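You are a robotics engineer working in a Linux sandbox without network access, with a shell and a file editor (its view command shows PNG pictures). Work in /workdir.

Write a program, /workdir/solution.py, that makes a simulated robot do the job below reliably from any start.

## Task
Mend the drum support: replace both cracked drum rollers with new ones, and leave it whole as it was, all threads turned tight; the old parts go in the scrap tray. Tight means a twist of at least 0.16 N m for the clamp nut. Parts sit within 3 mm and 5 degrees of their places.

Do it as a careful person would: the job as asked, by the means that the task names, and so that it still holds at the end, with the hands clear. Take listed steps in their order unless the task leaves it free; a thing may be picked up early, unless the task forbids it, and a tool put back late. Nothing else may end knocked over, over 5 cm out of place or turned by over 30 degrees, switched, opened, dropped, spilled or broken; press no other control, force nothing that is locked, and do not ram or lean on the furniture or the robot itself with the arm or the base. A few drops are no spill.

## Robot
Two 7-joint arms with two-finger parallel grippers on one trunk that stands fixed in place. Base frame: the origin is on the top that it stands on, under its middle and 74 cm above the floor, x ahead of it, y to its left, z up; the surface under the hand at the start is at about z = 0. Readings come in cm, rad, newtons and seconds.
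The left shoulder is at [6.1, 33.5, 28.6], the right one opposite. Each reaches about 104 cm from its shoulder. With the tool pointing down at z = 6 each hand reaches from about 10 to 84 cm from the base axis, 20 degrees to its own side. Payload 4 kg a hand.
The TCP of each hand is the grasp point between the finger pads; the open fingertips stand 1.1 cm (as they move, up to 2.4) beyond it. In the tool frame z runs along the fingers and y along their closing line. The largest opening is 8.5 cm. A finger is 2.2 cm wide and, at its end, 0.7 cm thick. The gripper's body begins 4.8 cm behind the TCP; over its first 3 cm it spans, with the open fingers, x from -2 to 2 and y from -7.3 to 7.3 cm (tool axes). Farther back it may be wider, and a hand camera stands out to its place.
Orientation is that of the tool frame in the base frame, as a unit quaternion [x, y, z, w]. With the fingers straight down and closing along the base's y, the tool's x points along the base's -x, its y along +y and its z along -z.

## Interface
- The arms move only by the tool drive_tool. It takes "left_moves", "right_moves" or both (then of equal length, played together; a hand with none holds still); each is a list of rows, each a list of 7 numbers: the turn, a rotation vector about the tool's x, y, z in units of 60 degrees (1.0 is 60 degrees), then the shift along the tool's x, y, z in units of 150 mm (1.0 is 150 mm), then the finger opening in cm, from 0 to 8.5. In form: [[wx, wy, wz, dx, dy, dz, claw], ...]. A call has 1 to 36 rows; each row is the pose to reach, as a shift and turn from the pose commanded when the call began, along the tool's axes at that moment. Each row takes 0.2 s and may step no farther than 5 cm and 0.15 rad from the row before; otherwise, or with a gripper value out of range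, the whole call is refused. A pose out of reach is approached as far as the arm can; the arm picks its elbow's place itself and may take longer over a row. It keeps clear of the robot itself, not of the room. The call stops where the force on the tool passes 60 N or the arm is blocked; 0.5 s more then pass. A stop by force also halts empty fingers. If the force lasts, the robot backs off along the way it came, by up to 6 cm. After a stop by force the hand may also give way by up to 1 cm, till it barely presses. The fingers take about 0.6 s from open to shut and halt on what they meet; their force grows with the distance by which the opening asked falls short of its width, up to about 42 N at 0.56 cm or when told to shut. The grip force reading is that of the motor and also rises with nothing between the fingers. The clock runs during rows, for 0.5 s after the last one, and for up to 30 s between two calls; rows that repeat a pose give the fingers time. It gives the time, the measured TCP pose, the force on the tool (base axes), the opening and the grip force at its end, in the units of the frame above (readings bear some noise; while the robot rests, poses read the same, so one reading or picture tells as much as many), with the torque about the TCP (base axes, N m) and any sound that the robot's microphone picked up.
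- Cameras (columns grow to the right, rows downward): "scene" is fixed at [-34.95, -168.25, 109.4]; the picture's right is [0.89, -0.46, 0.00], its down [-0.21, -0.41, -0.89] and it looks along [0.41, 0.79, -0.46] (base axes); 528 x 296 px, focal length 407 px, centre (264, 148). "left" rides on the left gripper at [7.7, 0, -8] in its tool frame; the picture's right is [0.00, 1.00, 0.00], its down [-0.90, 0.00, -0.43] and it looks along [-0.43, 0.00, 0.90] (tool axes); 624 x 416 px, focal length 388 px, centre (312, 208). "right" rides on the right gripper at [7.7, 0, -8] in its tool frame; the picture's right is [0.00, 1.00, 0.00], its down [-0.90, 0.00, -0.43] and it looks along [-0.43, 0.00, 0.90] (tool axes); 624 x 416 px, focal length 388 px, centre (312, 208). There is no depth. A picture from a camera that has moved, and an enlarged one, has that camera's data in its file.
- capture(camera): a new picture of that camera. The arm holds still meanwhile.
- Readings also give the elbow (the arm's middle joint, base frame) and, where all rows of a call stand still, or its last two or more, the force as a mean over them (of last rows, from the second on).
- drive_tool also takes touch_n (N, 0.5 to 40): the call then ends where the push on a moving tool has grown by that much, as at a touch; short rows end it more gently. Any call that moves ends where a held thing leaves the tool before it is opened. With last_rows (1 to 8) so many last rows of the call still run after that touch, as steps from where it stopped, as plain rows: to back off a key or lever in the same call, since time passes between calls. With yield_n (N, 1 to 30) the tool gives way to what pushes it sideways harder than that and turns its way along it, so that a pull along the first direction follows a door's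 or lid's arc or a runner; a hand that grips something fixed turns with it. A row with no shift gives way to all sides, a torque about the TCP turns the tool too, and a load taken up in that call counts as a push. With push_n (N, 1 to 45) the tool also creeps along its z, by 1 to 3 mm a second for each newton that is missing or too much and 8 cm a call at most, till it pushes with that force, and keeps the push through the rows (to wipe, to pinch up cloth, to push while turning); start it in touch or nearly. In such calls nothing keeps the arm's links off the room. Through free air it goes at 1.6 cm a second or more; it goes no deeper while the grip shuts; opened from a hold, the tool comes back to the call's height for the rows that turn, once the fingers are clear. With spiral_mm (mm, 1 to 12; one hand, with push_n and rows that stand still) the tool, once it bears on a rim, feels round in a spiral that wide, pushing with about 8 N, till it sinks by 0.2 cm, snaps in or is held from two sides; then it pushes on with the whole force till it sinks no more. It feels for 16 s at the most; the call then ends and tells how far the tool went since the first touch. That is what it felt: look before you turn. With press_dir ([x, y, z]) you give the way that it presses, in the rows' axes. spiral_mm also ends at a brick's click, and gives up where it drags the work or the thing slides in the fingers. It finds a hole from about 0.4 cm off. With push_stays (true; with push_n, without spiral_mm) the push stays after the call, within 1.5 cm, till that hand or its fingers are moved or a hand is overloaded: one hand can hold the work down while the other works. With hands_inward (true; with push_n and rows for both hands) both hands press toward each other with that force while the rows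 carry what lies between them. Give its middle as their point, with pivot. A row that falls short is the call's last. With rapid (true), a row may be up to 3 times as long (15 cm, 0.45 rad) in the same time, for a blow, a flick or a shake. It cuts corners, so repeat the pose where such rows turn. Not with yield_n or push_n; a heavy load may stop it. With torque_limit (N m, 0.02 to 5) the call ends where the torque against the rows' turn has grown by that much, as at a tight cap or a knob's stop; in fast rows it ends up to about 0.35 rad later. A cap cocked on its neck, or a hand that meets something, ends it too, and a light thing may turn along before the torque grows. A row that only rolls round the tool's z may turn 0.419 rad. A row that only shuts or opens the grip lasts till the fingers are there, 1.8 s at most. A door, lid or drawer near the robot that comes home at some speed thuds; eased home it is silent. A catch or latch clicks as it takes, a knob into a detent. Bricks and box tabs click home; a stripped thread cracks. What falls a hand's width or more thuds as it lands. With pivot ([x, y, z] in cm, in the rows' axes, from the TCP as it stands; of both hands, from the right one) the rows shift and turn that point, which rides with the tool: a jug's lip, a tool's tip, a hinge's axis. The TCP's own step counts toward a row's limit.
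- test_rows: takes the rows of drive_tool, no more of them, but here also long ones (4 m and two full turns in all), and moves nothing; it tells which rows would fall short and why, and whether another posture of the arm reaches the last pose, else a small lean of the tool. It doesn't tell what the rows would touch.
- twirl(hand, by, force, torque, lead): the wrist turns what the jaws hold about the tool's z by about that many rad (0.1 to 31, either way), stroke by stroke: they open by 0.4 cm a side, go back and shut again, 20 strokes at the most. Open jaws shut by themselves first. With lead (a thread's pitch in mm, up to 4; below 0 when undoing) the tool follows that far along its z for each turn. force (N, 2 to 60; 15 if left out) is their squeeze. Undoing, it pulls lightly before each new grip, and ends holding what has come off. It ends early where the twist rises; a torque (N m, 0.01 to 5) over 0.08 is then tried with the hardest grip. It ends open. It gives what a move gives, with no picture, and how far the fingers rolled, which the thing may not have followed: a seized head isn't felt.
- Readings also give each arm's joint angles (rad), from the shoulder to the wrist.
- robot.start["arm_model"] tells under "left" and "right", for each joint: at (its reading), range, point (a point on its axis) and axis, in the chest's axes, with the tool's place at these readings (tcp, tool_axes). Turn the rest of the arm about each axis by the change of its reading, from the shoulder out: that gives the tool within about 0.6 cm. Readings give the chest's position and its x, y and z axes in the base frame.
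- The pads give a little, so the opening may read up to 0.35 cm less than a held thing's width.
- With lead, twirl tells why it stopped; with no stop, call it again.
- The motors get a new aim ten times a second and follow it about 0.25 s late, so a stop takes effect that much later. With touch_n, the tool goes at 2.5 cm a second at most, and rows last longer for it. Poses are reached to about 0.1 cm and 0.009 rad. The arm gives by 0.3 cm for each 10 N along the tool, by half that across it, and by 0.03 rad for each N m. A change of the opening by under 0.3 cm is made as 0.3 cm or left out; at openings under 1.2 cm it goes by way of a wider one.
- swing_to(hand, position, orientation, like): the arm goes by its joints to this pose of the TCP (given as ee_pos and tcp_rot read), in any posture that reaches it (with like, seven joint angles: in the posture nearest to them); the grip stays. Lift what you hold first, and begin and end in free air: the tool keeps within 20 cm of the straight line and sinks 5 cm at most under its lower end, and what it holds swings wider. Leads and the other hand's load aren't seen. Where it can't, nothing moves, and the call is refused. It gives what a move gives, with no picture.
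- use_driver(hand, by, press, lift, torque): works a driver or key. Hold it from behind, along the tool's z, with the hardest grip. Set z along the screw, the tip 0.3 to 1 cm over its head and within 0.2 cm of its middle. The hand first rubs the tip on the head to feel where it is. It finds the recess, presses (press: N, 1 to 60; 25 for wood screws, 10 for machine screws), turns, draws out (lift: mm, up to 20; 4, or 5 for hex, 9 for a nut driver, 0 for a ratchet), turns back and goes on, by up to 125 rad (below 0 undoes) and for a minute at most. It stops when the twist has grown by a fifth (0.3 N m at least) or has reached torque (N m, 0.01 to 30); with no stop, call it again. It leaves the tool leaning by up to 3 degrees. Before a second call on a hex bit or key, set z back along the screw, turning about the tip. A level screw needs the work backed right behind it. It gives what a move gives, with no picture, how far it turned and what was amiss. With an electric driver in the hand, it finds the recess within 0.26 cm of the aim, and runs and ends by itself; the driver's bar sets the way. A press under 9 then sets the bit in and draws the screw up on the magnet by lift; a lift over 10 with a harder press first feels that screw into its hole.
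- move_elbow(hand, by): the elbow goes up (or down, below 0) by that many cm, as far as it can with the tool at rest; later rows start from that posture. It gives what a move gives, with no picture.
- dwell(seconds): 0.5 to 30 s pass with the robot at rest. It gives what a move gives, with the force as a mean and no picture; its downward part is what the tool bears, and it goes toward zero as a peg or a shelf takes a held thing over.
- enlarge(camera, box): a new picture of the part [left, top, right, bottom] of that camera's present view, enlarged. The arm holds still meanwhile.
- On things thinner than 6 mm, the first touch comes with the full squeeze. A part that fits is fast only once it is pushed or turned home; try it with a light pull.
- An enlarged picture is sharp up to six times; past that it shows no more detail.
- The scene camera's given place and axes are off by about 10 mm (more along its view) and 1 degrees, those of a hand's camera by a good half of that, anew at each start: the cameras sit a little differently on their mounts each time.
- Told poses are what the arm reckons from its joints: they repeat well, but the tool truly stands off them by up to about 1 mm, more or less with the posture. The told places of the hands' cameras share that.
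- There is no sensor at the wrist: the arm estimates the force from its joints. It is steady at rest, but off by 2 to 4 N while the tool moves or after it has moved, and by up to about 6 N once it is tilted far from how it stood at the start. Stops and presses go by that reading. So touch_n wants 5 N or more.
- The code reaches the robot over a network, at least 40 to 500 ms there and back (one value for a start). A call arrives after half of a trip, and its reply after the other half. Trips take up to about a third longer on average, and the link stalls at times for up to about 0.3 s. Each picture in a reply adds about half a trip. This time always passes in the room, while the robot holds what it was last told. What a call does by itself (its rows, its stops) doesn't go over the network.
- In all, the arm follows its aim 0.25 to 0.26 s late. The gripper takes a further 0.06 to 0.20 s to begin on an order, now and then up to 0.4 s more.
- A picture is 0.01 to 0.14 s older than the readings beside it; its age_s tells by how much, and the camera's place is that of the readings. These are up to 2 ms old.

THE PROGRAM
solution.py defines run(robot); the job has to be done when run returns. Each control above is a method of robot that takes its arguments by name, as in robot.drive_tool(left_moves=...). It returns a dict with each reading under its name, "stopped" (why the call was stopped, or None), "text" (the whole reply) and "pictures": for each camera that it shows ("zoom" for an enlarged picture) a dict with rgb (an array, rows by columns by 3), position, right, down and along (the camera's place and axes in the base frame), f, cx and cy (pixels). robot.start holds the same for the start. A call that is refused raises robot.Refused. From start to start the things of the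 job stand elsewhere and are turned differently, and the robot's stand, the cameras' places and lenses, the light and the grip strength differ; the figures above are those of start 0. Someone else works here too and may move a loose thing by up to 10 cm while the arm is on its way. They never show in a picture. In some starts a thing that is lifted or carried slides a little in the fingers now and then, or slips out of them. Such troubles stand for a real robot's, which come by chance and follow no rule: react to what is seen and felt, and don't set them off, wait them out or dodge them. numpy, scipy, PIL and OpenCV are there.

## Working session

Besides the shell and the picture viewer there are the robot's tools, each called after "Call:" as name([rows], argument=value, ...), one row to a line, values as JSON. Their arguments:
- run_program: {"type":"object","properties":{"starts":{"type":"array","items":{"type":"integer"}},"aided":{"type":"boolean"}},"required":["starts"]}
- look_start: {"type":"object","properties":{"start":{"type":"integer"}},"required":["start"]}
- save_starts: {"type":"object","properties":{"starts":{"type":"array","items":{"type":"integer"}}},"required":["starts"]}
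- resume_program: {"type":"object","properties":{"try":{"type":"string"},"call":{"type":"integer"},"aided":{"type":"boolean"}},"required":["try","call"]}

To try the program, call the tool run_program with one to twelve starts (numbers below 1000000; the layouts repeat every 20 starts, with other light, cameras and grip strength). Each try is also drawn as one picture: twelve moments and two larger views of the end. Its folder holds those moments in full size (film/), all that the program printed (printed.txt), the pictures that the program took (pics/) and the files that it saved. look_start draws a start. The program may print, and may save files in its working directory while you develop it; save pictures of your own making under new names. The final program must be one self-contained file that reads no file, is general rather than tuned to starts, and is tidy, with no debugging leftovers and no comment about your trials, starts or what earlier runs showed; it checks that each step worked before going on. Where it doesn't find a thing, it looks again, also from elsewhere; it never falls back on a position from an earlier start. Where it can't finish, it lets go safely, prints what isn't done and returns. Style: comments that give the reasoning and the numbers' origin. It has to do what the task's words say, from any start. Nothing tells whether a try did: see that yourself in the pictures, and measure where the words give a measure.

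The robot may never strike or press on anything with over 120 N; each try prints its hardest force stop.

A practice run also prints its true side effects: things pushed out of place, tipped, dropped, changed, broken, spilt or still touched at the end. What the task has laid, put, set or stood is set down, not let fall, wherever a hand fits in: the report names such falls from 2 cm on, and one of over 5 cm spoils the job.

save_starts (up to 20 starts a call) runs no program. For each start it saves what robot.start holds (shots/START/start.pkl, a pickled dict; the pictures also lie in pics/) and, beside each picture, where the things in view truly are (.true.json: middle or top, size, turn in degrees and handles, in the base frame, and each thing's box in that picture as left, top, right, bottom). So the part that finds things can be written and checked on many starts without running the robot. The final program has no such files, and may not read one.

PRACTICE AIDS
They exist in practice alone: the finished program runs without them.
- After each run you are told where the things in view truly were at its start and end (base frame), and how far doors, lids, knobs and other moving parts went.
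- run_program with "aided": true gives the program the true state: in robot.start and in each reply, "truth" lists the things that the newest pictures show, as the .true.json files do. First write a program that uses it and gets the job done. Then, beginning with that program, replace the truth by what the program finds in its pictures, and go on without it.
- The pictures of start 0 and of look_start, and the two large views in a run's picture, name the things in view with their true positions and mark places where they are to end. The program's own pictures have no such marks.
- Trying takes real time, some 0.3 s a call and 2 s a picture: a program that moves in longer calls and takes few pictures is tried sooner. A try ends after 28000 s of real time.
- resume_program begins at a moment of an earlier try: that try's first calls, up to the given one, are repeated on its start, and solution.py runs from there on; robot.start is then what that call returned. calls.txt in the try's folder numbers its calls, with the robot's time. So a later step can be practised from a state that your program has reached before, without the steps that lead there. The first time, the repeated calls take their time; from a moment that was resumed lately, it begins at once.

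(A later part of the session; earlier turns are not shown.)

```bash
cd /workdir && cat src/e_job.py
```

```text
# ----------------------------------------------------------------------------------------- the job

ASIDE, SCRAP, FIT = "aside", "scrap", "fit"
MOST_SLIDE = 0.6        # of a part's height: the pads overlap its side by that much
MOST_LEAN = 32          # the camera, lowered that far, is still 1 cm above the TCP
# Views of a stud for the calibration: height, turn, shift ahead and shift sideways.  The turns
# tell the camera's place from the stud's, and the heights and shifts its tilt from its place.
NEAR_VIEWS = ((22, 40, 0, 0), (16, 40, 0, 0), (16, 130, 0, 0), (16, 220, 0, 0), (16, 305, 0, 0),
              (20, 130, 0, 6), (20, 130, 0, -6), (20, 40, 5, 0), (17, 40, -4, 0))
FAR_VIEWS = ((16, 40, 0, 0), (16, 130, 0, 0), (16, 40, -5, 0))
# A search covers 25 cm round each of these (u, n): together, the table within the arms' reach.
SEARCH_PLACES = ((0, -18), (-27, -12), (27, -12), (0, 3), (32, 10), (-30, 10))


def grip_point(kind, foot, yaw, lean=0.0):
    """Where the TCP goes to hold a part that has its foot here."""
    axes = tool_axes(yaw, lean)
    return (foot + kind.height / 2 * UP - (kind.grip - kind.height / 2) * axes[:, 2]
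            + (BAR_OFFSET if kind is BAR else 0) * axes[:, 0])


def level_lean(part, yaw, lean):
    """The lean that brings the part level, with either face up, if it is gripped in this pose."""
    return nearest_turn(lean - part.tilt * round(np.cos(np.radians(yaw - part.heading))), 0, 180)


def hole_offset(kind, yaw):
    """From a part's middle to its hole; of the bar's two, to the one under the camera."""
    return (AXLE_U[0] if kind is BAR else 0) * level_vector(yaw)


class Job:
    def __init__(self, robot):
        self.robot = robot
        self.arms = [Arm(robot, "right"), Arm(robot, "left")]
        self.working = None     # the arm that is over the table; the other one is parked
        self.table = None
        self.doubts = []        # what may be amiss, though the job went on

    # ---- getting about

    def park(self, arm):
        """Up beside its own shoulder: clear of the work and of the other arm."""
        spot = np.array([29.0, arm.sign * 49.6, 38.0])
        if arm.part:        # up first, as far as it gets: the bar sticks far out
            with suppress(Stuck):
                self.route(arm, at_height(arm.aim, SURVEY_Z), arm.yaw, arm.lean)
        self.route(arm, spot, arm.yaw_at(spot, 40), 0.0)
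        if arm.twisted:
            arm.untwist()

    def travel(self, arm, target, yaw, lean=0.0):
        """Bring this arm to the target, or to the travel height above it."""
        if self.working not in (arm, None):
            self.park(self.working)
        self.working = arm
        target = at_height(target, max(target[2], TRAVEL_Z))
        with suppress(Stuck):
            self.route(arm, target, yaw, lean)
            if not arm.flipped:
                return
        if arm.twisted:
            self.park(arm)
        self.route(arm, target, yaw, lean)

    def route(self, arm, target, yaw, lean):
        """Low places near the leaflet are entered and left from the front, without turning."""
        def front_of(point):
            n = self.table.place(point)[1] if self.table else 0
            return point - n * self.table.n if n > 7 and point[2] < SURVEY_Z - 1 else None

        arm.rise()
        if norm(target - arm.aim) > 4 or abs(yaw - arm.yaw) > 20:
            if arm.twisted:
                arm.raise_elbow()
            if front_of(arm.aim) is not None:
                arm.go(front_of(arm.aim))
            if front_of(target) is not None:
                arm.go(front_of(target), yaw, lean)
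        arm.go(target, yaw, lean)

    def look_round(self, point, turns=(25, 80, 135, 190, 245, 300), back=0.0):
        """Views all round from high above the point, by the arm that reaches it best.
        With `back`, the hand stands off by that much and looks at the point from all sides."""
        arm = min(self.arms, key=lambda arm: arm.strain(at_height(point, SURVEY_Z)))
        arm.opening = 8.5
        for turn in turns:
            spot = at_height(point - back * level_vector(arm.yaw_at(point, turn)), SURVEY_Z)
            spot[0] = max(spot[0], 28.0)        # clear of the arms' columns
            while arm.strain(spot) > 0.95:
                spot = spot + at_height(arm.shoulder - spot, 0) * 0.05
            with suppress(Trouble):             # a view from as far as the arm got serves too
                self.travel(arm, spot, arm.yaw_at(spot, turn))
            yield arm.look()

    # ---- finding things

    def find_support(self):
        """Roughly, as the cameras aren't calibrated yet.  The hands stay above the leaflet."""
        def views():
            yield from first
            for spot in ((35, -12), (35, 12), (55, -20), (55, 20)):
                yield from self.look_round(np.array([*spot, 0.0]), (25, 115, 205, 295))

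        first = [View(arm, self.robot.start["pictures"][arm.side]) for arm in self.arms]
        for arm in self.arms:
            arm.go(at_height(arm.aim, max(arm.aim[2], SURVEY_Z)))
            self.park(arm)
        studs = next(filter(None, map(find_studs, views())), None)
        if studs is None:
            raise Trouble("the support is not to be seen")
        self.table = Table(studs)

    def calibrate(self, arm):
        """Fit the camera's mounting and the studs' places to views of the studs' tips.

        Each arm keeps its own figures, so its own errors cancel when it goes to what it saw."""
        rough = np.array([self.table.point(u, 0, TIP_Z) for u in AXLE_U])
        arm.studs, sightings = rough, []

        def misses(x):
            tips = [at_height(xy, TIP_Z) for xy in x[6:].reshape(2, 2)]
            return np.array([(view.pixels(tips[axle], x[:6]) - pixel) * pixel_size
                             for view, axle, pixel, pixel_size in sightings])

        def solve():
            # A sighting is good to 0.3 mm; the mounting is off by about 7 mm and 0.01 rad.
            start = np.r_[np.zeros(6), rough[:, :2].ravel()]
            spread = np.r_[[0.7] * 3, [0.01] * 3, [3.0] * 4]
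            x = least_squares(lambda x: np.r_[misses(x).ravel() / 0.03, (x - start) / spread],
                              start, loss="soft_l1", f_scale=2.0, x_scale=spread).x
            arm.mount = x[:6]
            arm.studs = np.array([at_height(xy, TIP_Z) for xy in x[6:].reshape(2, 2)])
            return np.linalg.norm(misses(x), axis=1)

        near = int(np.argmin([arm.strain(stud) for stud in rough]))
        for axle, poses in ((near, NEAR_VIEWS), (1 - near, FAR_VIEWS)):
            for z, turn, ahead, sideways in poses:
                stud = arm.studs[axle]
                yaw = arm.yaw_at(stud, turn)
                shift = ahead * level_vector(yaw) + sideways * level_vector(yaw + 90)
                tcp = at_height(stud, z) + shift
                if arm.strain(tcp) > 1:
                    continue
                self.travel(arm, tcp, yaw)
                view = arm.look(stud, 4.5)
                for nut in find_round(view, NUT, at_height(stud, NUT.seat), 3.0)[:1]:
                    tip, _ = fit_rims(view, at_height(nut, TIP_Z), STUD_RIMS, 1.0)
                    pixel_size = norm(tip - view.eye()) / view.focal
                    sightings.append((view, axle, view.pixels(tip), pixel_size))
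                    solve()
        if len(sightings) < 5 or (solve() < 0.1).sum() < 5:
            raise Trouble(f"the {arm.side} camera could not be calibrated")

        # A touch of the shut fingers on the tip ties the arm's heights to the support's.
        stud, fingertip = arm.studs[near], hand_boxes(0)[0, 1, 2]
        arm.opening = 0.0
        self.travel(arm, stud, arm.yaw_at(stud, 40))
        if not arm.feel(stud + (fingertip - 2) * UP):
            raise Trouble("the stud is not where it was seen")
        arm.table = arm.position[2] - TIP_Z - fingertip
        arm.aim = arm.aim - arm.table * UP
        arm.rise()
        arm.set_fingers(8.5)
        solve()

    def survey(self):
        """Calibrate both hands, map the table, and find the tray and the new rollers."""
        views = []
        for arm, u in zip(self.arms, (-18, 22)):
            views += self.look_round(self.table.point(u, -3))
            self.calibrate(arm)
            self.table = Table(arm.studs)
        table = self.table
        further = [(0, -18), (40, 0), (0, 8), (-35, -10), (30, -22)]
        while True:
            table.map_out(views)
            table.tray, table.tray_heading, share = find_slab(
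                views, "red", TRAY_SIZE, table.origin, 55)
            rollers = self.new_rollers(views)
            if share > 0.7 and len(rollers) == 2:
                break
            if not further:
                raise Trouble("the scrap tray or a new roller is not to be seen")
            views += self.look_round(table.point(*further.pop(0)))

        table.parts = [Part(kind, axle, table.point(u, 0, kind.seat), True)
                       for kind in (NUT, SPACER, OLD_ROLLER) for axle, u in enumerate(AXLE_U)]
        table.parts.append(Part(BAR, None, table.point(0, 0, BAR.seat), True, heading_of(table.u)))
        table.parts += [Part(NEW_ROLLER, axle, at, False)
                        for axle, at in enumerate(sorted(rollers, key=table.place))]

    def new_rollers(self, views):
        """The two blue hubs that most views agree on.  Those printed on the leaflet lie above
        the table, so no two views put them at the same place."""
        seen = [at for view in views
                for at in find_round(view, NEW_ROLLER, at_height(view.tcp, 0), 50)]
        rollers = []
        while seen and len(rollers) < 2:
            group = max(([b for b in seen if norm(a - b) < 1.5] for a in seen), key=len)
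            middle = np.median(group, 0)
            if len(group) > 1 and self.table.leaflet[self.table.cell(middle)] < 5:
                rollers.append(middle)
            seen = [at for at in seen if norm(at - middle) > 4]
        return rollers

    def sight(self, view, part, span):
        """Look in this view for a part that lies loose.  Notes where it is, if it shows."""
        kind, around = part.kind, part.at
        if kind is BAR:
            size = (BAR_LENGTH, 2 * BAR.radius, BAR.height)
            middle, heading, share = find_slab([view], "orange", size, around, span)
            if share < 0.6:
                return False
            top = middle + BAR.height * UP
            a, b = (fit_rims(view, top + u * level_vector(heading), BAR.rims)[0] for u in AXLE_U)
            if abs(norm(b - a) - np.ptp(AXLE_U)) < 0.3:     # its holes tell the place more finely
                middle, heading = (a + b) / 2 - BAR.height * UP, heading_of(b - a)
            part.at, part.heading = middle, nearest_turn(heading, part.heading, 180)
            return True
        for at in sorted(find_round(view, kind, around, span), key=lambda at: norm(at - around)):
            if not self.table.taken(part, at):
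                top, clarity = fit_rims(view, at + kind.height * UP, kind.rims)
                if clarity > CLEAR:
                    part.at = top - kind.height * UP
                    return True
        return False

    def make_out(self, part, point):
        """Look at the point from all sides.  Returns the middle, tilt and heading of the part,
        if it shows near there in whatever pose, or else None."""
        kind, table = part.kind, self.table
        views = list(self.look_round(point, back=10))
        places = [place for place in cross_rays(views, kind, at_height(point, 3), 25)
                  if table.leaflet[table.cell(place)] < 5]
        if kind is BAR:
            for a, b in itertools.permutations(places, 2):
                span = b - a
                if abs(norm(span) - BAR_LENGTH) < 1.5 and span @ level_vector(part.heading) >= 0:
                    dip = -np.degrees(np.arcsin(span[2] / norm(span)))
                    return (a + b) / 2, dip if abs(dip) > 4 else 0.0, heading_of(span)
            return None
        best, best_margin = None, 0.0
        for place in [place for place in places if not table.taken(part, place)][:6]:
            showing = [view for view in views if view.shows(place[None])[0]]
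            score, *pose = fit_outline(showing or views, kind, place)
            # Parts score 0.43 or more and look-alikes 0.36, but a stud is as pale as a spacer.
            at_stud = any(level_distance(pose[0], stud) < 1.5 for stud in self.working.studs)
            margin = score - (0.55 if at_stud and kind is SPACER else 0.385)
            if margin > best_margin:
                best, best_margin = pose, margin
        return best

    def search(self, part):
        """Find a part that is not where it was: round that place, then all over the table.
        It may lie on its side, on top of something, or back on its axle."""
        kind, table = part.kind, self.table
        for point in (part.at, *(table.point(*place) for place in SEARCH_PLACES)):
            pose = self.make_out(part, point)
            if pose and level_distance(pose[0], point) > 8:     # seen from one side only, so far
                pose = self.make_out(part, pose[0])
            if pose:
                break
        else:
            raise Trouble(f"the {kind.name} is not to be seen")
        middle, part.tilt, part.heading = pose
        part.at = middle - kind.height / 2 * UP
        seat = self.seat(self.working, part)
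        part.fitted = level_distance(part.at, seat) < 0.7 and not (kind is BAR and part.tilt)
        if part.fitted:     # round its stud it can only be upright, whatever its outline suggests
            rest, part.tilt = seat[2], 0.0
        else:
            rest = table.floor(part, middle) + (kind.radius - kind.height / 2) * (part.tilt == 90)
        # Heights are seen to 0.4 only, and the spacer's bright top makes it look up to 1 cm higher.
        # So a part that is that near to a known surface lies on it.
        if abs(part.at[2] - rest) < (1.4 if kind is SPACER else 0.6):
            part.at = at_height(part.at, rest)

    # ---- choosing how to hold a part

    def seat(self, arm, part):
        """Where the part's foot belongs on the support."""
        studs = arm.studs if part.kind is BAR else arm.studs[[part.axle]]
        return at_height(studs.mean(0), part.kind.seat)

    def grips(self, arm, part, foot, heading, leans=(0,), opening=None):
        """The hand's poses that hold the part at this place, as (cost, TCP, yaw, lean).

        The cost grows as the arm nears the end of its reach and the hand nears other things.
        A gap of under 1 cm outweighs all else; leaning and turning the wrist cost little."""
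        kind = part.kind
        points = self.table.obstacles(but=part)
        apart = level_distance(points, foot)
        points = points[(points[:, 2] > foot[2] + 0.2) & (apart > kind.radius) & (apart < 22)]
        if kind is BAR or part.tilt:
< truncated lines 296-408 >
...ngers have centred the part between them; note how it sits, and go up."""
        middle = foot + part.kind.height / 2 * UP
        arm.part, arm.hold = part, (middle - arm.position) @ arm.axes * (1, 0, 1)
        arm.level, arm.spin = level_lean(part, arm.yaw, arm.lean), part.heading - arm.yaw
        if part.fitted and part.kind is OLD_ROLLER:
            self.leave_washer(arm, foot)
        part.fitted, part.tilt = False, 0.0
        arm.rise()
        return arm

    def leave_washer(self, arm, seat):
        """The thin washer can cling to the roller's hub.  So it is looked for on its seat while
        the roller is still round the stud, and stripped off there, where it can only slide back."""
        near_half = seat + 0.95 * CIRCLE[CIRCLE @ level_vector(arm.yaw) < 0]

        def pose(z, side=0, press=0.0):
            """With the roller's foot at this height, swung toward one finger and pressed on."""
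            swing = Rotation.from_euler("x", -7 * side, degrees=True).as_matrix()
            axes = tool_axes(arm.yaw) @ swing
            foot = at_height(seat, z) + press * side * level_vector(arm.yaw + 90)
            return foot - OLD_ROLLER.grip * axes[:, 2], axes

        for side in (0, *(1, -1) * 10):
            arm.drive(pose(TIP_Z - 0.7)[0], step=1.0)
            if arm.look().colour("brass", near_half).mean() > 0.5:
                return
            # Aslant, only the washer rubs up the thin stud; 2 cm of give press it with 23 N.
            rub = [pose(z, side, 2.0) for z in np.arange(8.6, 10.9, 0.1) if side]
            # Then down onto the thick axle, as the washer may hang askew on its shoulder.
            dip = [pose(z) for z in (10.2, 10.2, 9, 8, 7, 6.5, 6.5)]
            if arm.play([pose(9.3), pose(8.6, side), *rub, pose(10, side), *dip]):
                arm.adopt_pose()
        self.doubts.append("a thrust washer was not to be seen on its seat")

    def unscrew(self, nut):
        """Turn the nut off its stud and lift it.  One that rests loose on the start of its
        thread jams when it is turned further back, but comes off with a light pull."""
        loose = nut.at[2] > THREAD_START - 0.4
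        for _ in range(3):
            arm, tcp = self.approach(nut, ASIDE)
            if arm.feel(tcp) and arm.position[2] > tcp[2] + 0.3:
                continue
            if loose:
                arm.set_fingers(0.0)
                if not arm.drive(tcp + 1.2 * UP, step=0.2, touch_n=2 * TOUCH):
                    return self.lift(arm, nut, arm.position - NUT.grip * UP)
                arm.release()
                arm.go(tcp)
            for _ in range(5):      # a call makes 2.5 turns at most
                outcome = arm.twirl(by=-20, lead=-PITCH, force=40)
                if "come off" in outcome:
                    arm.opening = 0.0
                    return self.lift(arm, nut, arm.position - NUT.grip * UP)
                if "too hard" in outcome:
                    break
            loose = True
        raise Trouble("a clamp nut does not come off")

    def set_down(self, arm, foot, yaw, lean):
        """Lower the held part till it stands, and let go.  Not if it meets something higher up
        than a slide in the fingers would explain.  One that lay on its side comes down on its
        edge, well past the point of tipping flat."""
        part, askew = arm.part, np.radians(abs(lean - arm.level))
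        radius, height = part.kind.radius, part.kind.height
        middle = foot + (height / 2 * np.cos(askew) + radius * np.sin(askew)) * UP
        tcp = middle - tool_axes(yaw, lean) @ arm.hold
        self.travel(arm, tcp, yaw, lean)
        highest = tcp[2] + max(0.9, MOST_SLIDE * height)
        stands = arm.feel(tcp - 0.8 * UP) and arm.position[2] < highest
        if stands:
            part.at = at_height(arm.position + arm.axes @ arm.hold, foot[2])
            part.heading = arm.yaw + arm.spin
            arm.release()
        arm.rise()
        return stands

    def set_aside(self, arm, part, goal):
        """Lay the part on a bare spot, from which the arm that suits its goal can take it."""
        table = self.table
        onward = FIT if goal == ASIDE else goal
        taker = min(self.arms, key=lambda other: self.goal_strain(other, part, onward))
        u = 0 if part.kind is BAR else AXLE_U[part.axle]
        wish = table.point(2 * u, -14) if goal == ASIDE else table.point(u, -18)

        def strain(spot):
            return max(hand.strain(spot + part.kind.grip * UP) for hand in (arm, taker))

        for _ in range(6):
            spot = table.free_spot(part, wish, strain)
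            with suppress(Stuck):
                if self.set_down(arm, spot, *self.best_pose(arm, spot, heading_of(table.u))):
                    return
            table.bare[table.cell(disc(spot, 2.0))] = False
        raise Trouble(f"the {part.kind.name} could not be set down")

    def watch_tray(self, arm):
        """A view from right above the tray, which may have been moved.  Notes where it stands."""
        table = self.table
        for attempt in range(6):
            sides = sorted(arm.yaws_along(table.tray, table.tray_heading + 90),
                           key=lambda yaw: abs(yaw - arm.yaw_at(table.tray, 100)))
            self.travel(arm, table.tray, sides[attempt // 2 % 2])
            view, before = arm.look(), table.tray
            middle, heading, share = find_slab([view], "red", TRAY_SIZE, before, 14)
            # From this close the fingers and the held roller hide much of it.
            if share > 0.15:
                table.tray, table.tray_heading = middle, heading
            if share > 0.25 and norm(middle - before) < 1.0:
                return view
        raise Trouble("the scrap tray is not to be seen")

    def scrapped(self, view):
        """The old rollers that this view shows inside the tray."""
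        table = self.table
        return [at for at in find_round(view, OLD_ROLLER, at_height(table.tray, TRAY_FLOOR), 9)
                if table.in_tray(at)]

    def scrap(self, arm, part):
        """Stand the roller in the emptier end of the tray.  Returns whether it is seen there."""
        table = self.table
        others = [other for other in table.parts
                  if other.kind is OLD_ROLLER and other is not part and not other.fitted]
        for _ in range(4):
            view = self.watch_tray(arm)
            middle, along = at_height(table.tray, TRAY_FLOOR), level_vector(table.tray_heading)
            # 4.2 off the middle leaves 2 cm or more between the rollers and at the tray's ends.
            taken, free = sorted((middle - 4.2 * along, middle + 4.2 * along),
                                 key=lambda end: view.share("red", disc(end + 1.5 * UP, 2.5)))
            for other in others:
                other.at = taken
            # The fingers let go by opening to 7.3 only.
            if self.set_down(arm, free, *self.best_pose(arm, free, opening=7.3)):
                arm.opening = 8.5
                count = len(self.scrapped(self.watch_tray(arm)))
                return count > len(others) or table.in_tray(part.at)
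        raise Trouble("the cracked roller could not be set down in the tray")

    def hole_in_hand(self, arm):
        """From the TCP to the top of the held part's hole.

        The part may have slid, sideways or down.  The slanting view shows both as a shift, and
        the size of its circles tells which.  The bar's hole is seen from straight above."""
        kind = arm.part.kind
        top = arm.position + arm.axes @ arm.hold + kind.height / 2 * UP + hole_offset(kind, arm.yaw)
        view = arm.look(top, max(kind.radius, 1.8) + 0.5)
        seen, clarity = fit_rims(view, top, kind.rims, 1.0)
        if kind is not BAR and (norm(seen - top) > 0.2 or clarity < CLEAR):
            seen, clarity = max((fit_rims(view, top - slide * UP, kind.rims)
                                 for slide in np.arange(-0.5, MOST_SLIDE * kind.height, 0.05)),
                                key=lambda fit: fit[1])
        if clarity < CLEAR:
            return top - arm.position
        arm.hold = arm.hold + (seen - top) @ arm.axes
        return seen - arm.position

    def fit(self, arm, part):
        """Lower the part over its stud, and let go only once it is down on its seat.
        Returns whether it is in place."""
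        kind, foot = part.kind, self.seat(arm, part)
        yaw, _ = self.best_pose(arm, foot, heading_of(arm.studs[1] - arm.studs[0]))
        rest = THREAD_START if kind is NUT else kind.seat
        hole = at_height(foot + hole_offset(kind, yaw), rest + kind.height)
        self.travel(arm, foot - tool_axes(yaw) @ arm.hold, yaw)
        for _ in range(2):
            tcp = hole - self.hole_in_hand(arm)
            bottom = tcp[2]
            self.travel(arm, tcp, yaw)
            # The hole has under 1 mm of play, the arm lands within 1 mm: it may catch on the
            # stud's tip or on the axle's shoulder.  Then a push helps, or feeling round.
            # Either holds it up by 1 cm or more; its height in the hand is known to 0.3.
            for groping in ({}, {"spiral_mm": 4}, {"spiral_mm": 4}, {"spiral_mm": 4}):
                touched = arm.feel(tcp - 0.8 * UP)
                if arm.position[2] > bottom + 0.45:
                    arm.drive(arm.aim, rest=2, push_n=10, **groping)
                    tcp = at_height(arm.aim, bottom)
                if touched and arm.position[2] < bottom + 0.45:
                    arm.release()
                    part.at, part.fitted, part.heading = foot, True, yaw + arm.spin
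                    if kind is NUT:
                        return self.tighten(arm, part)
                    arm.rise()
                    return True
            arm.rise()
        return False

    def tighten(self, arm, nut):
        """Run the nut down from the start of its thread till the twist rises to TIGHT.
        Returns whether it is then down on the bar, too."""
        stud = arm.studs[nut.axle]
        arm.go(at_height(stud, THREAD_START + NUT.grip + 0.1), arm.yaw_at(stud, 40))
        tight = any("torque asked" in arm.twirl(by=16, lead=PITCH, force=20, torque=TIGHT)
                    for _ in range(4))      # 2.5 turns each
        arm.opening = 8.5
        arm.rise()
        if tight and abs(self.proud(arm, nut)) < 0.3:
            return True
        self.search(nut)
        return False

    def proud(self, arm, part):
        """How far the part's top stands above where it belongs.  On its axle it can't move
        sideways, so a shift in the slanting view is a matter of height."""
        top = self.seat(arm, part) + part.kind.height * UP
        view = arm.look(top, part.kind.radius + 2)
        ray = top - view.eye()
        seen, _ = fit_rims(view, top, part.kind.rims, 1.0)
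        return -ray[2] * ((seen - top)[:2] @ ray[:2]) / (ray[:2] @ ray[:2])

    def bring(self, part, goal):
        """Take the part to its goal.  If the hand can't get it there as it holds it, the part is
        set down and gripped afresh."""
        for _ in range(8):
            try:
                screwed = part.kind is NUT and part.fitted
                arm = self.unscrew(part) if screwed else self.pick(part, goal)
                if goal != ASIDE and not arm.level and self.goal_strain(arm, part, goal) <= 1:
                    if (self.fit if goal == FIT else self.scrap)(arm, part):
                        return
                if arm.part:
                    self.set_aside(arm, part, goal)
                    if goal == ASIDE:
                        return
            except Slipped as slip:
                print(f"{slip}; looking for it")
                self.trace_fall(self.working, part)
        raise Trouble(f"the {part.kind.name} does not get to its place")

    def trace_fall(self, arm, part):
        """Note where a part has got to that left the fingers.  One that was still round its
        stud can only have slid back down, but a nut may stop anywhere on its thread."""
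        arm.set_fingers(8.5)
        foot = arm.position + arm.axes @ arm.hold - part.kind.height / 2 * UP
        seat = self.seat(arm, part)
        part.fitted = level_distance(foot, seat) < 0.7 and foot[2] < TIP_Z + 0.5
        part.at = seat if part.fitted else at_height(foot, 0)
        part.heading = arm.yaw + arm.spin
        if not part.fitted or part.kind is NUT:
            self.search(part)

    # ---- the whole

    def look_over(self):
        """From high above: the bar and both nuts are on, and both old rollers are in the tray."""
        table, arm = self.table, self.arms[0]
        spot = table.point(-14, -8, SURVEY_Z)
        arm.opening = 8.5
        self.travel(arm, spot, nearest_turn(heading_of(table.n), arm.yaw_at(spot, 150)))
        whole = binned = False
        for view in itertools.chain([arm.look()], self.look_round(spot)):
            whole = whole or find_studs(view) is not None
            binned = binned or len(self.scrapped(view)) == 2
            if whole and binned:
                return
        raise Trouble("an old roller is not in the tray" if whole else "the support is not whole")

    def steps(self):
        """The job as (what, how), in order."""
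        def handle(kind, axle, goal):
            return lambda: self.bring(
                next(p for p in self.table.parts if p.kind is kind and p.axle == axle), goal)

        steps = [("find the support", self.find_support), ("survey the table", self.survey)]
        for verb, kind, goal in (
                ("take off", NUT, ASIDE), ("take off", BAR, ASIDE), ("take off", SPACER, ASIDE),
                ("scrap", OLD_ROLLER, SCRAP), ("fit", NEW_ROLLER, FIT), ("refit", SPACER, FIT),
                ("refit", BAR, FIT), ("refit and tighten", NUT, FIT)):
            for axle, side in [(None, "")] if kind is BAR else [(0, "right "), (1, "left ")]:
                steps.append((f"{verb} the {side}{kind.name}", handle(kind, axle, goal)))
        return steps + [("look the work over", self.look_over)]

    def withdraw(self):
        """Set down what a hand still holds, and take the hands clear."""
        arm = self.working
        if arm and arm.part:
            self.set_aside(arm, arm.part, ASIDE)
        if arm:
            self.park(arm)


def run(robot):
    job = Job(robot)
    steps = job.steps()
    try:
        while steps:
            steps[0][1]()
            steps.pop(0)
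    except Exception as trouble:        # whatever it was, no part is to stay in a hand
        print(f"Stopped: {trouble}.  Not done: {'; '.join(what for what, _ in steps)}.")
        try:
            job.withdraw()
        except (Trouble, robot.Refused) as trouble:
            print(f"The hands could not be taken clear: {trouble}.")
    else:
        print("Both rollers are replaced, the nuts are tight and the old rollers are in the tray.")
    for doubt in job.doubts:
        print(f"Not sure to be whole: {doubt}.")
```

```bash
cd /workdir && sed -n 280,412p src/e_job.py
```

```text
    def seat(self, arm, part):
        """Where the part's foot belongs on the support."""
        studs = arm.studs if part.kind is BAR else arm.studs[[part.axle]]
        return at_height(studs.mean(0), part.kind.seat)

    def grips(self, arm, part, foot, heading, leans=(0,), opening=None):
        """The hand's poses that hold the part at this place, as (cost, TCP, yaw, lean).

        The cost grows as the arm nears the end of its reach and the hand nears other things.
        A gap of under 1 cm outweighs all else; leaning and turning the wrist cost little."""
        kind = part.kind
        points = self.table.obstacles(but=part)
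        apart = level_distance(points, foot)
        points = points[(points[:, 2] > foot[2] + 0.2) & (apart > kind.radius) & (apart < 22)]
        if kind is BAR or part.tilt:
            yaws = arm.yaws_along(foot, heading)
        else:
            yaws = [arm.yaw_at(foot, turn) for turn in range(25, 320, 10)]
        for lean, yaw in itertools.product(leans, yaws):
            tcp = grip_point(kind, foot, yaw, lean)
            strain, turn = arm.strain(tcp, yaw, lean), arm.turn_at(foot, yaw)
            if strain <= 1 and TURNS[0] <= turn <= TURNS[1]:
                gap = clearance(points, tcp, yaw, lean, opening or kind.opening)
                crowding = 6 * max(0, 1.0 - gap) + 0.2 * max(0, 2.5 - gap)
                askew = abs(level_lean(part, yaw, lean)) / 40
                yield strain + crowding + askew + abs(turn - 45) / 2000, tcp, yaw, lean

    def destination(self, arm, part, goal):
        return self.seat(arm, part) if goal == FIT else self.table.tray

    def goal_strain(self, arm, part, goal):
        if goal == ASIDE:
            return 0.0
        spare = 0.2 if goal == SCRAP else 0.0       # for the two ends of the tray
        return arm.strain(self.destination(arm, part, goal) + part.kind.grip * UP) + spare

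    def foot_of(self, arm, part):
        return at_height(self.seat(arm, part), part.at[2]) if part.fitted else part.at

    def plan_pick(self, part, goal):
        """The best arm and pose.  One that can't go on to the goal costs a second handling."""
        # Leaning gets round obstacles and reaches farther, but only a roller is tall enough.
        leans = (0,)
        if part.tilt or part.kind.height > 2 and not part.fitted:
            leans = range(-MOST_LEAN, MOST_LEAN + 1, 8)
        options = []
        for arm in self.arms:
            heading = heading_of(arm.studs[1] - arm.studs[0]) if part.fitted else part.heading
            onward = self.goal_strain(arm, part, goal)
            foot = self.foot_of(arm, part)
            for cost, tcp, yaw, lean in self.grips(arm, part, foot, heading, leans):
                direct = onward <= 1 and level_lean(part, yaw, lean) == 0
                if part.kind is BAR and goal == FIT:    # it goes back with its ends as they were
                    turn = arm.turn_at(self.table.origin, yaw + heading_of(self.table.u) - heading)
                    direct = direct and TURNS[0] + 2 <= turn <= TURNS[1] - 2
                options.append((cost + (onward if direct else 2.5), arm, tcp, yaw, lean))
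        if not options:
            raise Trouble(f"neither hand reaches the {part.kind.name}")
        return min(options, key=lambda option: option[0])[1:]

    def best_pose(self, arm, foot, heading=0.0, opening=None):
        """The yaw and the lean for putting the held part here, as level as the hand can."""
        lean = float(np.clip(arm.level, -MOST_LEAN, MOST_LEAN))
        options = list(self.grips(arm, arm.part, foot, heading, (lean,), opening))
        if not options:
            raise Trouble(f"the {arm.side} hand does not reach {np.round(foot, 1)}")

        def cost(option):       # the bar keeps its ends as they were, if the wrist allows
            swapped = abs(nearest_turn(option[2] + arm.spin - heading, 0)) > 90
            return option[0] + 2 * (swapped and arm.part.kind is BAR)

        return min(options, key=cost)[2:]

    # ---- handling

    def approach(self, part, goal):
        """Bring a hand over the part.  Returns the arm and the TCP for the grip, or None if the
        part turns out to lie elsewhere."""
        arm, tcp, yaw, lean = self.plan_pick(part, goal)
        if part.flat:
            before = part.at
            if part.kind is BAR:    # seen from its side, both of its holes show
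                sides = arm.yaws_along(before, part.heading + 90)
                self.travel(arm, before, min(sides, key=lambda side: abs(side - yaw)))
            else:
                self.travel(arm, tcp, yaw, lean)
            if not self.sight(arm.look(), part, 13):
                self.search(part)
            if norm(part.at - before) > 1.5 or not part.flat:
                return None
            if part.kind is BAR:
                yaw = nearest_turn(part.heading, yaw, 180)
            tcp = grip_point(part.kind, part.at, yaw, lean)
        arm.opening = part.kind.opening
        self.travel(arm, tcp, yaw, lean)
        return arm, tcp

    def lies_ready(self, arm, part, tcp):
        """A last look, with the fingertips 0.8 above a loose part's top.  It may have been moved
        while the hand came down, and a finger that lands on its edge would flip it."""
        if arm.feel(tcp + 2.1 * UP):
            return False
        top = part.at + part.kind.height * UP + hole_offset(part.kind, arm.yaw)
        return fit_rims(arm.look(), top, part.kind.rims)[1] > CLEAR

    def pick(self, part, goal):
        """Take the part and lift it."""
        kind, doubts = part.kind, 0
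        for _ in range(8):
            arm, tcp = self.approach(part, goal) or (None, None)
            if arm is None:
                continue
            # If it keeps showing from above but not from close by, it is too dark there.
            if not part.flat or doubts > 2 or self.lies_ready(arm, part, tcp):
                arm.feel(tcp)
                if arm.position[2] < tcp[2] + 0.3:
                    arm.set_fingers(0.0)
                    if abs(arm.width - 2 * kind.radius) < 0.4:      # the pads give by 0.35
                        return self.lift(arm, part, self.foot_of(arm, part))
                    arm.set_fingers(kind.opening)
            arm.rise()
            doubts += 1
            if not part.flat or doubts > 1:
                self.search(part)
        raise Trouble(f"the {kind.name} could not be gripped")

    def lift(self, arm, part, foot):
        """The fingers have centred the part between them; note how it sits, and go up."""
        middle = foot + part.kind.height / 2 * UP
        arm.part, arm.hold = part, (middle - arm.position) @ arm.axes * (1, 0, 1)
        arm.level, arm.spin = level_lean(part, arm.yaw, arm.lean), part.heading - arm.yaw
        if part.fitted and part.kind is OLD_ROLLER:
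```

```bash
cd /workdir && cat mk.sh mki.sh mkx.sh cut.sh lg.sh; cat src/y_state.py src/z_dev.py src/z_inject.py src/z_peek.py; cat t21.py t22.py; ls runs | tail -40
```

```text
#!/bin/sh
cd /workdir; cat src/[a-e]_*.py > main.py
if [ "$1" = final ]; then cp main.py solution.py; else cat main.py src/z_dev.py > solution.py; fi
python -m py_compile solution.py && wc -l main.py
#!/bin/sh
# dev build with drops injected
cd /workdir; cat src/[a-e]_*.py > main.py; cat main.py src/z_inject.py src/z_dev.py > solution.py; python -m py_compile solution.py
#!/bin/sh
# experiment build: main + state restore + given experiment (defines run) + tracing
cd /workdir; cat src/[a-e]_*.py > main.py; cat main.py src/y_state.py $1 src/z_dev.py > solution.py; python -m py_compile solution.py
#!/bin/sh
# cut.sh RUN FROM-PATTERN [n lines] [width]
sed -n "/$2/,\$p" runs/$1/log.txt | grep -v "= fit_rims" | sed 's/{.touch_n.: 6.0} /T /; s/ J \[[^]]*\]//; s/hand out of reach, approached as far as the arm can//' | head -${3:-60} | cut -c1-${4:-190}
#!/bin/sh
# compact view of a run's log
sed 's/ J \[[^]]*\]//; s/{.touch_n.: 6.0} /T /' runs/$1*/log.txt | grep -v "drive .  t .*w [0-9.]* $" | grep -v "> park" | cut -c1-${2:-200}

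# ======================= development only: rebuild a job from a run's log
def _restore(robot, run, call):
    import re, glob, pickle
    d = glob.glob(f'/workdir/runs/{run}')[0]
    L = open(d + '/log.txt').read().split('\n'); P = pickle.load(open(d + '/log.pkl', 'rb'))
    job = Job(robot)
    for l in L:
        m = re.match(r'\s*CAL (\w+) (\[.*?\]) (\[\[.*?\]\]) table (\S+)', l)
        if m:
            arm = job.arms[m.group(1) == 'left']
            arm.mount, arm.studs, arm.table = np.array(eval(m.group(2))), np.array(eval(m.group(3))), float(m.group(4))
            arm.wood = [v for v in P['views'] if v['side'] == arm.side][-1]['wood']
            arm.adopt_pose(); arm.opening = min(arm.width, 8.5)
    t = job.table = Table(job.arms[1].studs); t.bare, t.leaflet = P['map']
    m = re.search(r'SURVEY new roller0@(\[.*?\]) new roller1@(\[.*?\]) tray (\[.*?\]) (\S+)', '\n'.join(L))
    t.tray, t.tray_heading = np.array(eval(m.group(3))), float(m.group(4))
    t.parts = [Part(k, a, t.point(u, 0, k.seat), True) for k in (NUT, SPACER, OLD_ROLLER) for a, u in enumerate(AXLE_U)]
    t.parts.append(Part(BAR, None, t.point(0, 0, BAR.seat), True, heading_of(t.u)))
    t.parts += [Part(NEW_ROLLER, a, np.array(eval(m.group(a + 1))), False) for a in (0, 1)]
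    cur = None; done = 0
    for l in L:
        m = re.match(r'\s*#(\d+)', l)
        if m and int(m.group(1)) > call: break
        m = re.match(r'> bring  ([a-z ]+?)(\d|None)@', l)
        if m: cur = next(p for p in t.parts if p.kind.name == m.group(1) and p.axle == eval(m.group(2))); done += 1
        m = re.search(r'= set_down  \w+ (\[.*?\]) (\S+).*-> True', l)
        if m: cur.at, cur.heading, cur.fitted = np.array(eval(m.group(1))), float(m.group(2)), False
    job.working = min(job.arms, key=lambda a: a.position[2])
    return job, done


# ======================= development tracing (not part of the final program)
import pickle as _pk, functools as _ft, traceback as _tb, time as _tm
_F=open('log.txt','w'); _V=[]; _depth=[0]; _N=[0]; _T={}
def _s(x):
    if isinstance(x,np.ndarray): return str(np.round(x,2).tolist()) if x.size<13 else f'<{x.shape}>'
    if isinstance(x,(float,np.floating)): return f'{x:.2f}'
    if isinstance(x,Kind): return x.name
    if isinstance(x,Part): return f'{x.kind.name}{x.axle}@{_s(x.at)}'
    if isinstance(x,Arm): return x.side
    if isinstance(x,View): return f'V{x.idx}'
    if isinstance(x,(tuple,list)): return '('+','.join(_s(y) for y in x[:6])+')'
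    if isinstance(x,(Job,Table)) or callable(x): return ''
    return str(x)
def _log(*a): _F.write(' '*_depth[0]+' '.join(str(x) for x in a)+'\n'); _F.flush()
class _Proxy:
    def __init__(s,r): s._r=r; s.start=r.start; s.Refused=r.Refused
    def __getattr__(s,n):
        f=getattr(s._r,n)
        def g(**k):
            try: r=f(**k)
            except s._r.Refused as e: _log('REFUSED',n,e); raise
            _N[0]+=1
            if n in('capture','enlarge'):
                _T['t']=r.get('truth')
            else:
                h=k.get('hand') or ('left' if 'left_moves' in k else 'right')
                ex=[l[:230] for l in r['text'].split('\n') if not l.startswith(('left_','right_','chest','clock')) and 'allow a turn' not in l]
                ex=['TOUCH' if 'changed by as much as was asked' in l else l for l in ex]
                o={a:b for a,b in k.items() if not a.endswith('moves') and a!='hand'}
                if h+'_ee_pos' in r: _log(f'#{_N[0]}',n[:5],h[0],o or '','t',r['clock'],'p',r[h+'_ee_pos'],'F',r[h+'_force'],'w',r[h+'_width'],'J',np.round(r[h+'_joint angles'],1).tolist(),ex or '')
                else: _log(f'#{_N[0]}',n,ex)
            return r
        return g
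_vi=View.__init__
def _vinit(s,arm,pic):
    _vi(s,arm,pic); s.idx=len(_V)
    _V.append(dict(side=arm.side,tcp=s.tcp,w=arm.width,mount=arm.mount.copy(),table=arm.table,wood=arm.wood.copy(),load=s.load,truth=_T.get('t'),call=_N[0],
        pic={**{k:v for k,v in pic.items() if k!='rgb'},'png':cv2.imencode('.png',np.ascontiguousarray(pic['rgb']))[1]}))
    tr=[f"{t['name'].replace('drum ','').replace('axle ','').replace('clamp ','')}{t['centre']}t{t.get('tilt')}" for t in (_T.get('t') or []) if 'centre' in t and norm((np.array(t['centre'])-s.tcp)[:2])<4.5]
    _log(f'#{_N[0]} V{s.idx}',*(tr if s.tcp[2]<16 else []))
View.__init__=_vinit
_vc=View.colour
def _vcol(s,name,pts):
    r=_vc(s,name,pts)
    if name=='brass':
        c=s.sample(s.rgb,pts); _log('BRASS',round(float(r.mean()),2),np.round(np.median(c,0)),'yellower',np.round(np.percentile(np.log((c[:,1]+4)/(c[:,2]+4))-s.arm.wood[1],[10,50,90]),2))
    return r
View.colour=_vcol
def _wrap(f,name,pre=True):
    @_ft.wraps(f)
    def g(*a,**k):
        if pre: _log('>',name,*[_s(x) for x in a])
        _depth[0]+=1
        try: r=f(*a,**k)
        except Exception as e: _depth[0]-=1; _log('<',name,'RAISED',repr(e),'' if isinstance(e,Trouble) else _tb.format_exc()); raise
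        _depth[0]-=1
        if not pre and not (name=='fit_rims' and len(a)>3 and a[3]==0.6): _log('=',name,*[_s(x) for x in a[:4] if not isinstance(x,tuple)],'->',_s(r))
        if name=='calibrate': _log('CAL',a[1].side,np.round(a[1].mount,3).tolist(),_s(a[1].studs),'table',_s(a[1].table))
        if name=='search': p=a[1]; _log('FOUND',_s(p),'fitted',p.fitted,'tilt',_s(p.tilt),'head',_s(p.heading),'TRUE',*[f"{t['centre']}t{t.get('tilt')}y{t.get('yaw')}" for t in (_T.get('t') or []) if 'centre' in t and t['name'].split()[-1]==p.kind.name.split()[-1] and norm((np.array(t['centre'])-p.at)[:2])<5])
        if name=='survey': _log('SURVEY',*[_s(p) for p in a[0].table.parts[-2:]],'tray',_s(a[0].table.tray),a[0].table.tray_heading); _T['map']=(a[0].table.bare.copy(),a[0].table.leaflet.copy())
        return r
    return g
for _n in ('calibrate','survey','find_support','search','pick','unscrew','set_aside','scrap','fit','tighten','bring','withdraw','leave_washer','park','look_over'):
    if hasattr(Job,_n): setattr(Job,_n,_wrap(getattr(Job,_n),_n))
for _n in ('plan_pick','sight','hole_in_hand','set_down','proud','inspect','lies_ready','scrapped','make_out'):
    if hasattr(Job,_n): setattr(Job,_n,_wrap(getattr(Job,_n),_n,False))
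for _n in ('fit_rims','find_slab','find_studs','fit_outline'): globals()[_n]=_wrap(globals()[_n],_n,False)
_run=run
def run(robot):
    try: _run(_Proxy(robot))
    except Exception: _log(_tb.format_exc()); print(_tb.format_exc()[-600:])
    finally: _pk.dump(dict(views=_V,map=_T.get('map')),open('log.pkl','wb'))

# ======================= development only: let parts fall, to exercise the recovery
import random as _rd
_INJ = dict(n=0, plan=None, armed=False)
_lift0, _drive0 = Job.lift, Arm.drive
def _lift(self, arm, part, foot):
    if _INJ['plan'] is None:
        seed = int(abs(self.robot.start['left_force'][0]) * 1e3 + self.robot.start['pictures']['left']['rgb'].sum())
        _INJ['rng'] = r = _rd.Random(seed)
        _INJ['plan'] = {k: r.choice([3, 3.5, 4, 4.5, 5]) for k in r.sample(range(15), 4)}
    _INJ['armed'] = _INJ['plan'].get(_INJ['n']); _INJ['n'] += 1
    return _lift0(self, arm, part, foot)
def _drive(self, target, *a, **k):
    h = _INJ['armed']
    if h and self.part:
        _INJ['armed'] = False
        print('inject', self.part.kind.name, self.part.axle, 'from z', round(self.aim[2], 1), 'at', h)
        _log('INJECT', self.part.kind.name, h)
        w = min(self.width + 0.9, 8.5); n = int(h / 0.9)
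        rows = [[0, 0, 0, *(self.aim_axes.T @ (UP * 0.9 * (i + 1)) / 15), 0.0 if i < n else w] for i in range(n + 3)]
        self.reply = self.robot.drive_tool(**{self.side + '_moves': np.array(rows).tolist()})
        self.adopt_pose(); self.opening = 0.0
        return _drive0(self, self.aim, rest=3)
    return _drive0(self, target, *a, **k)
Job.lift, Arm.drive = _lift, _drive

# ======================= development only: a picture with the truth after every push
_drive1 = Arm.drive
def _drive2(self, target, *a, **k):
    r = _drive1(self, target, *a, **k)
    if self.part and ('push_n' in k):
        _log('REPLY', ' '.join(l for l in self.reply['text'].split('\n') if not l.startswith(('left_', 'right_', 'chest', 'clock')))[:400], 'M', self.reply[self.side + '_moment'])
        self.look()
    return r
Arm.drive = _drive2
from off import *
def fromfile(run,name,w,mount,table):
    j=json.load(open(f'runs/{run}/pics/{name}.json')); bgr=cv2.imread(f'runs/{run}/pics/{name}.png')
    pic={k:np.array(v) for k,v in j.items()}; pic['rgb']=bgr[:,:,::-1]
    tool=np.stack([pic['right'],pic['down'],pic['along']],1)@CAMERA_AXES.T
    a=FA(pic['position']-tool@CAMERA_AT,w,np.array(mount)); a.table=table
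    v=View(a,pic); v.raw=bgr; return v
def draw(v,top,kind,col,im):
    for r,d,w in kind.rims:
        for p in v.pixels(top+CIRCLE*r-d*UP): cv2.circle(im,tuple(int(x) for x in p),1,col,-1)
if __name__=='__main__':
  M=[0.193,-0.067,0.166,0.003,0.008,0.003]; ims=[]
  vs=[fromfile('044_start115',n,2.4,M,0.07) for n in ('367_zoom','484_zoom')]+[mkview(load('045_start115')['views'][69])]
  for v in vs:
    tcp=v.tcp-0.07*UP; top=tcp-1.16*UP
    s,c=fit_rims(v,top,NUT.rims,1.0); print(tcp.round(2),(s-top).round(2),round(c,2))
    fits=[fit_rims(v,top-sl*UP,NUT.rims) for sl in np.arange(-0.5,0.96,0.05)]
    print('  ',[(*(f[0]-top).round(2).tolist(),round(f[1],2)) for f in fits[::2]])
    b=max(fits,key=lambda f:f[1]); print('  best',(b[0]-top).round(2),b[1])
    im=np.clip(255*(v.raw/255.)**0.45,0,255).astype(np.uint8); draw(v,s,NUT,(0,255,0),im); draw(v,b[0],NUT,(0,0,255),im); ims.append(im[:,100:520])
  tile(ims,3,520)
from t21 import *
import re
g=lambda im:np.clip(255*(im/255.)**0.6,0,255).astype(np.uint8)
def inhand(run,pat):
    L=open(f'runs/{run}/log.txt').read().split('\n'); out=[]
    for i,l in enumerate(L):
        if re.search(r'> fit  \w+ '+pat,l):
            out.append(next(int(re.search(r' V(\d+)',x).group(1)) for x in L[i:] if re.search(r'#\d+ V\d+',x)))
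    return out
ims=[]
for run,pat in (('043_start78','new roller'),('043_start66','spacer')):
    d=load(run)
    for i in inhand(run,pat)[-2:]:
        v=mkview(d['views'][i]); t=min((t for t in v.truth if 'centre' in t),key=lambda t:norm(np.array(t['centre'])-v.tcp))
        im=g(v.raw); cv2.putText(im,f"{t['name']} tilt {t['tilt']}",(4,24),0,0.8,(0,255,255),2); ims.append(im)
# head thickness and collar radius
v=mkview(load('045_start115')['views'][69]); top=np.array([60.11,9.89,14.97])
print([(round(h,2),round(fit_rims(v,top,((0.425,0,True),(1.28,0,True),(1.28,h,False)),0.1)[1],3)) for h in np.arange(0.9,1.4,0.05)])
v=fromfile('044_start115','500_zoom',8.5,[0.193,-0.067,0.166,0.003,0.008,0.003],0.07); top=np.array([60.01,9.98,10.7])
print([(round(r,2),round(fit_rims(v,top,((r,0,True),),0.05)[1],2)) for r in np.arange(0.7,1.05,0.05)])
im=g(v.raw); 
for r,z in ((0.85,0),(1.28,0.5),(1.28,1.6)):
    for p in v.pixels(top+CIRCLE*r-z*UP): cv2.circle(im,tuple(int(x) for x in p),1,(0,255,0),-1)
ims.append(im[80:290,160:475]); tile(ims,3,500)
040_start24
041_start42
042_start24
042_start27
042_start28
042_start33
042_start39
042_start42
042_start47
042_start50
042_start52
042_start53
042_start57
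042_start59
043_start47
043_start50
043_start59
043_start61
043_start62
043_start63
043_start66
043_start69
043_start70
043_start71
043_start74
043_start78
044_start100
044_start104
044_start105
044_start107
044_start108
044_start110
044_start112
044_start113
044_start115
044_start116
044_start117
044_start119
045_start115
046_start115
```

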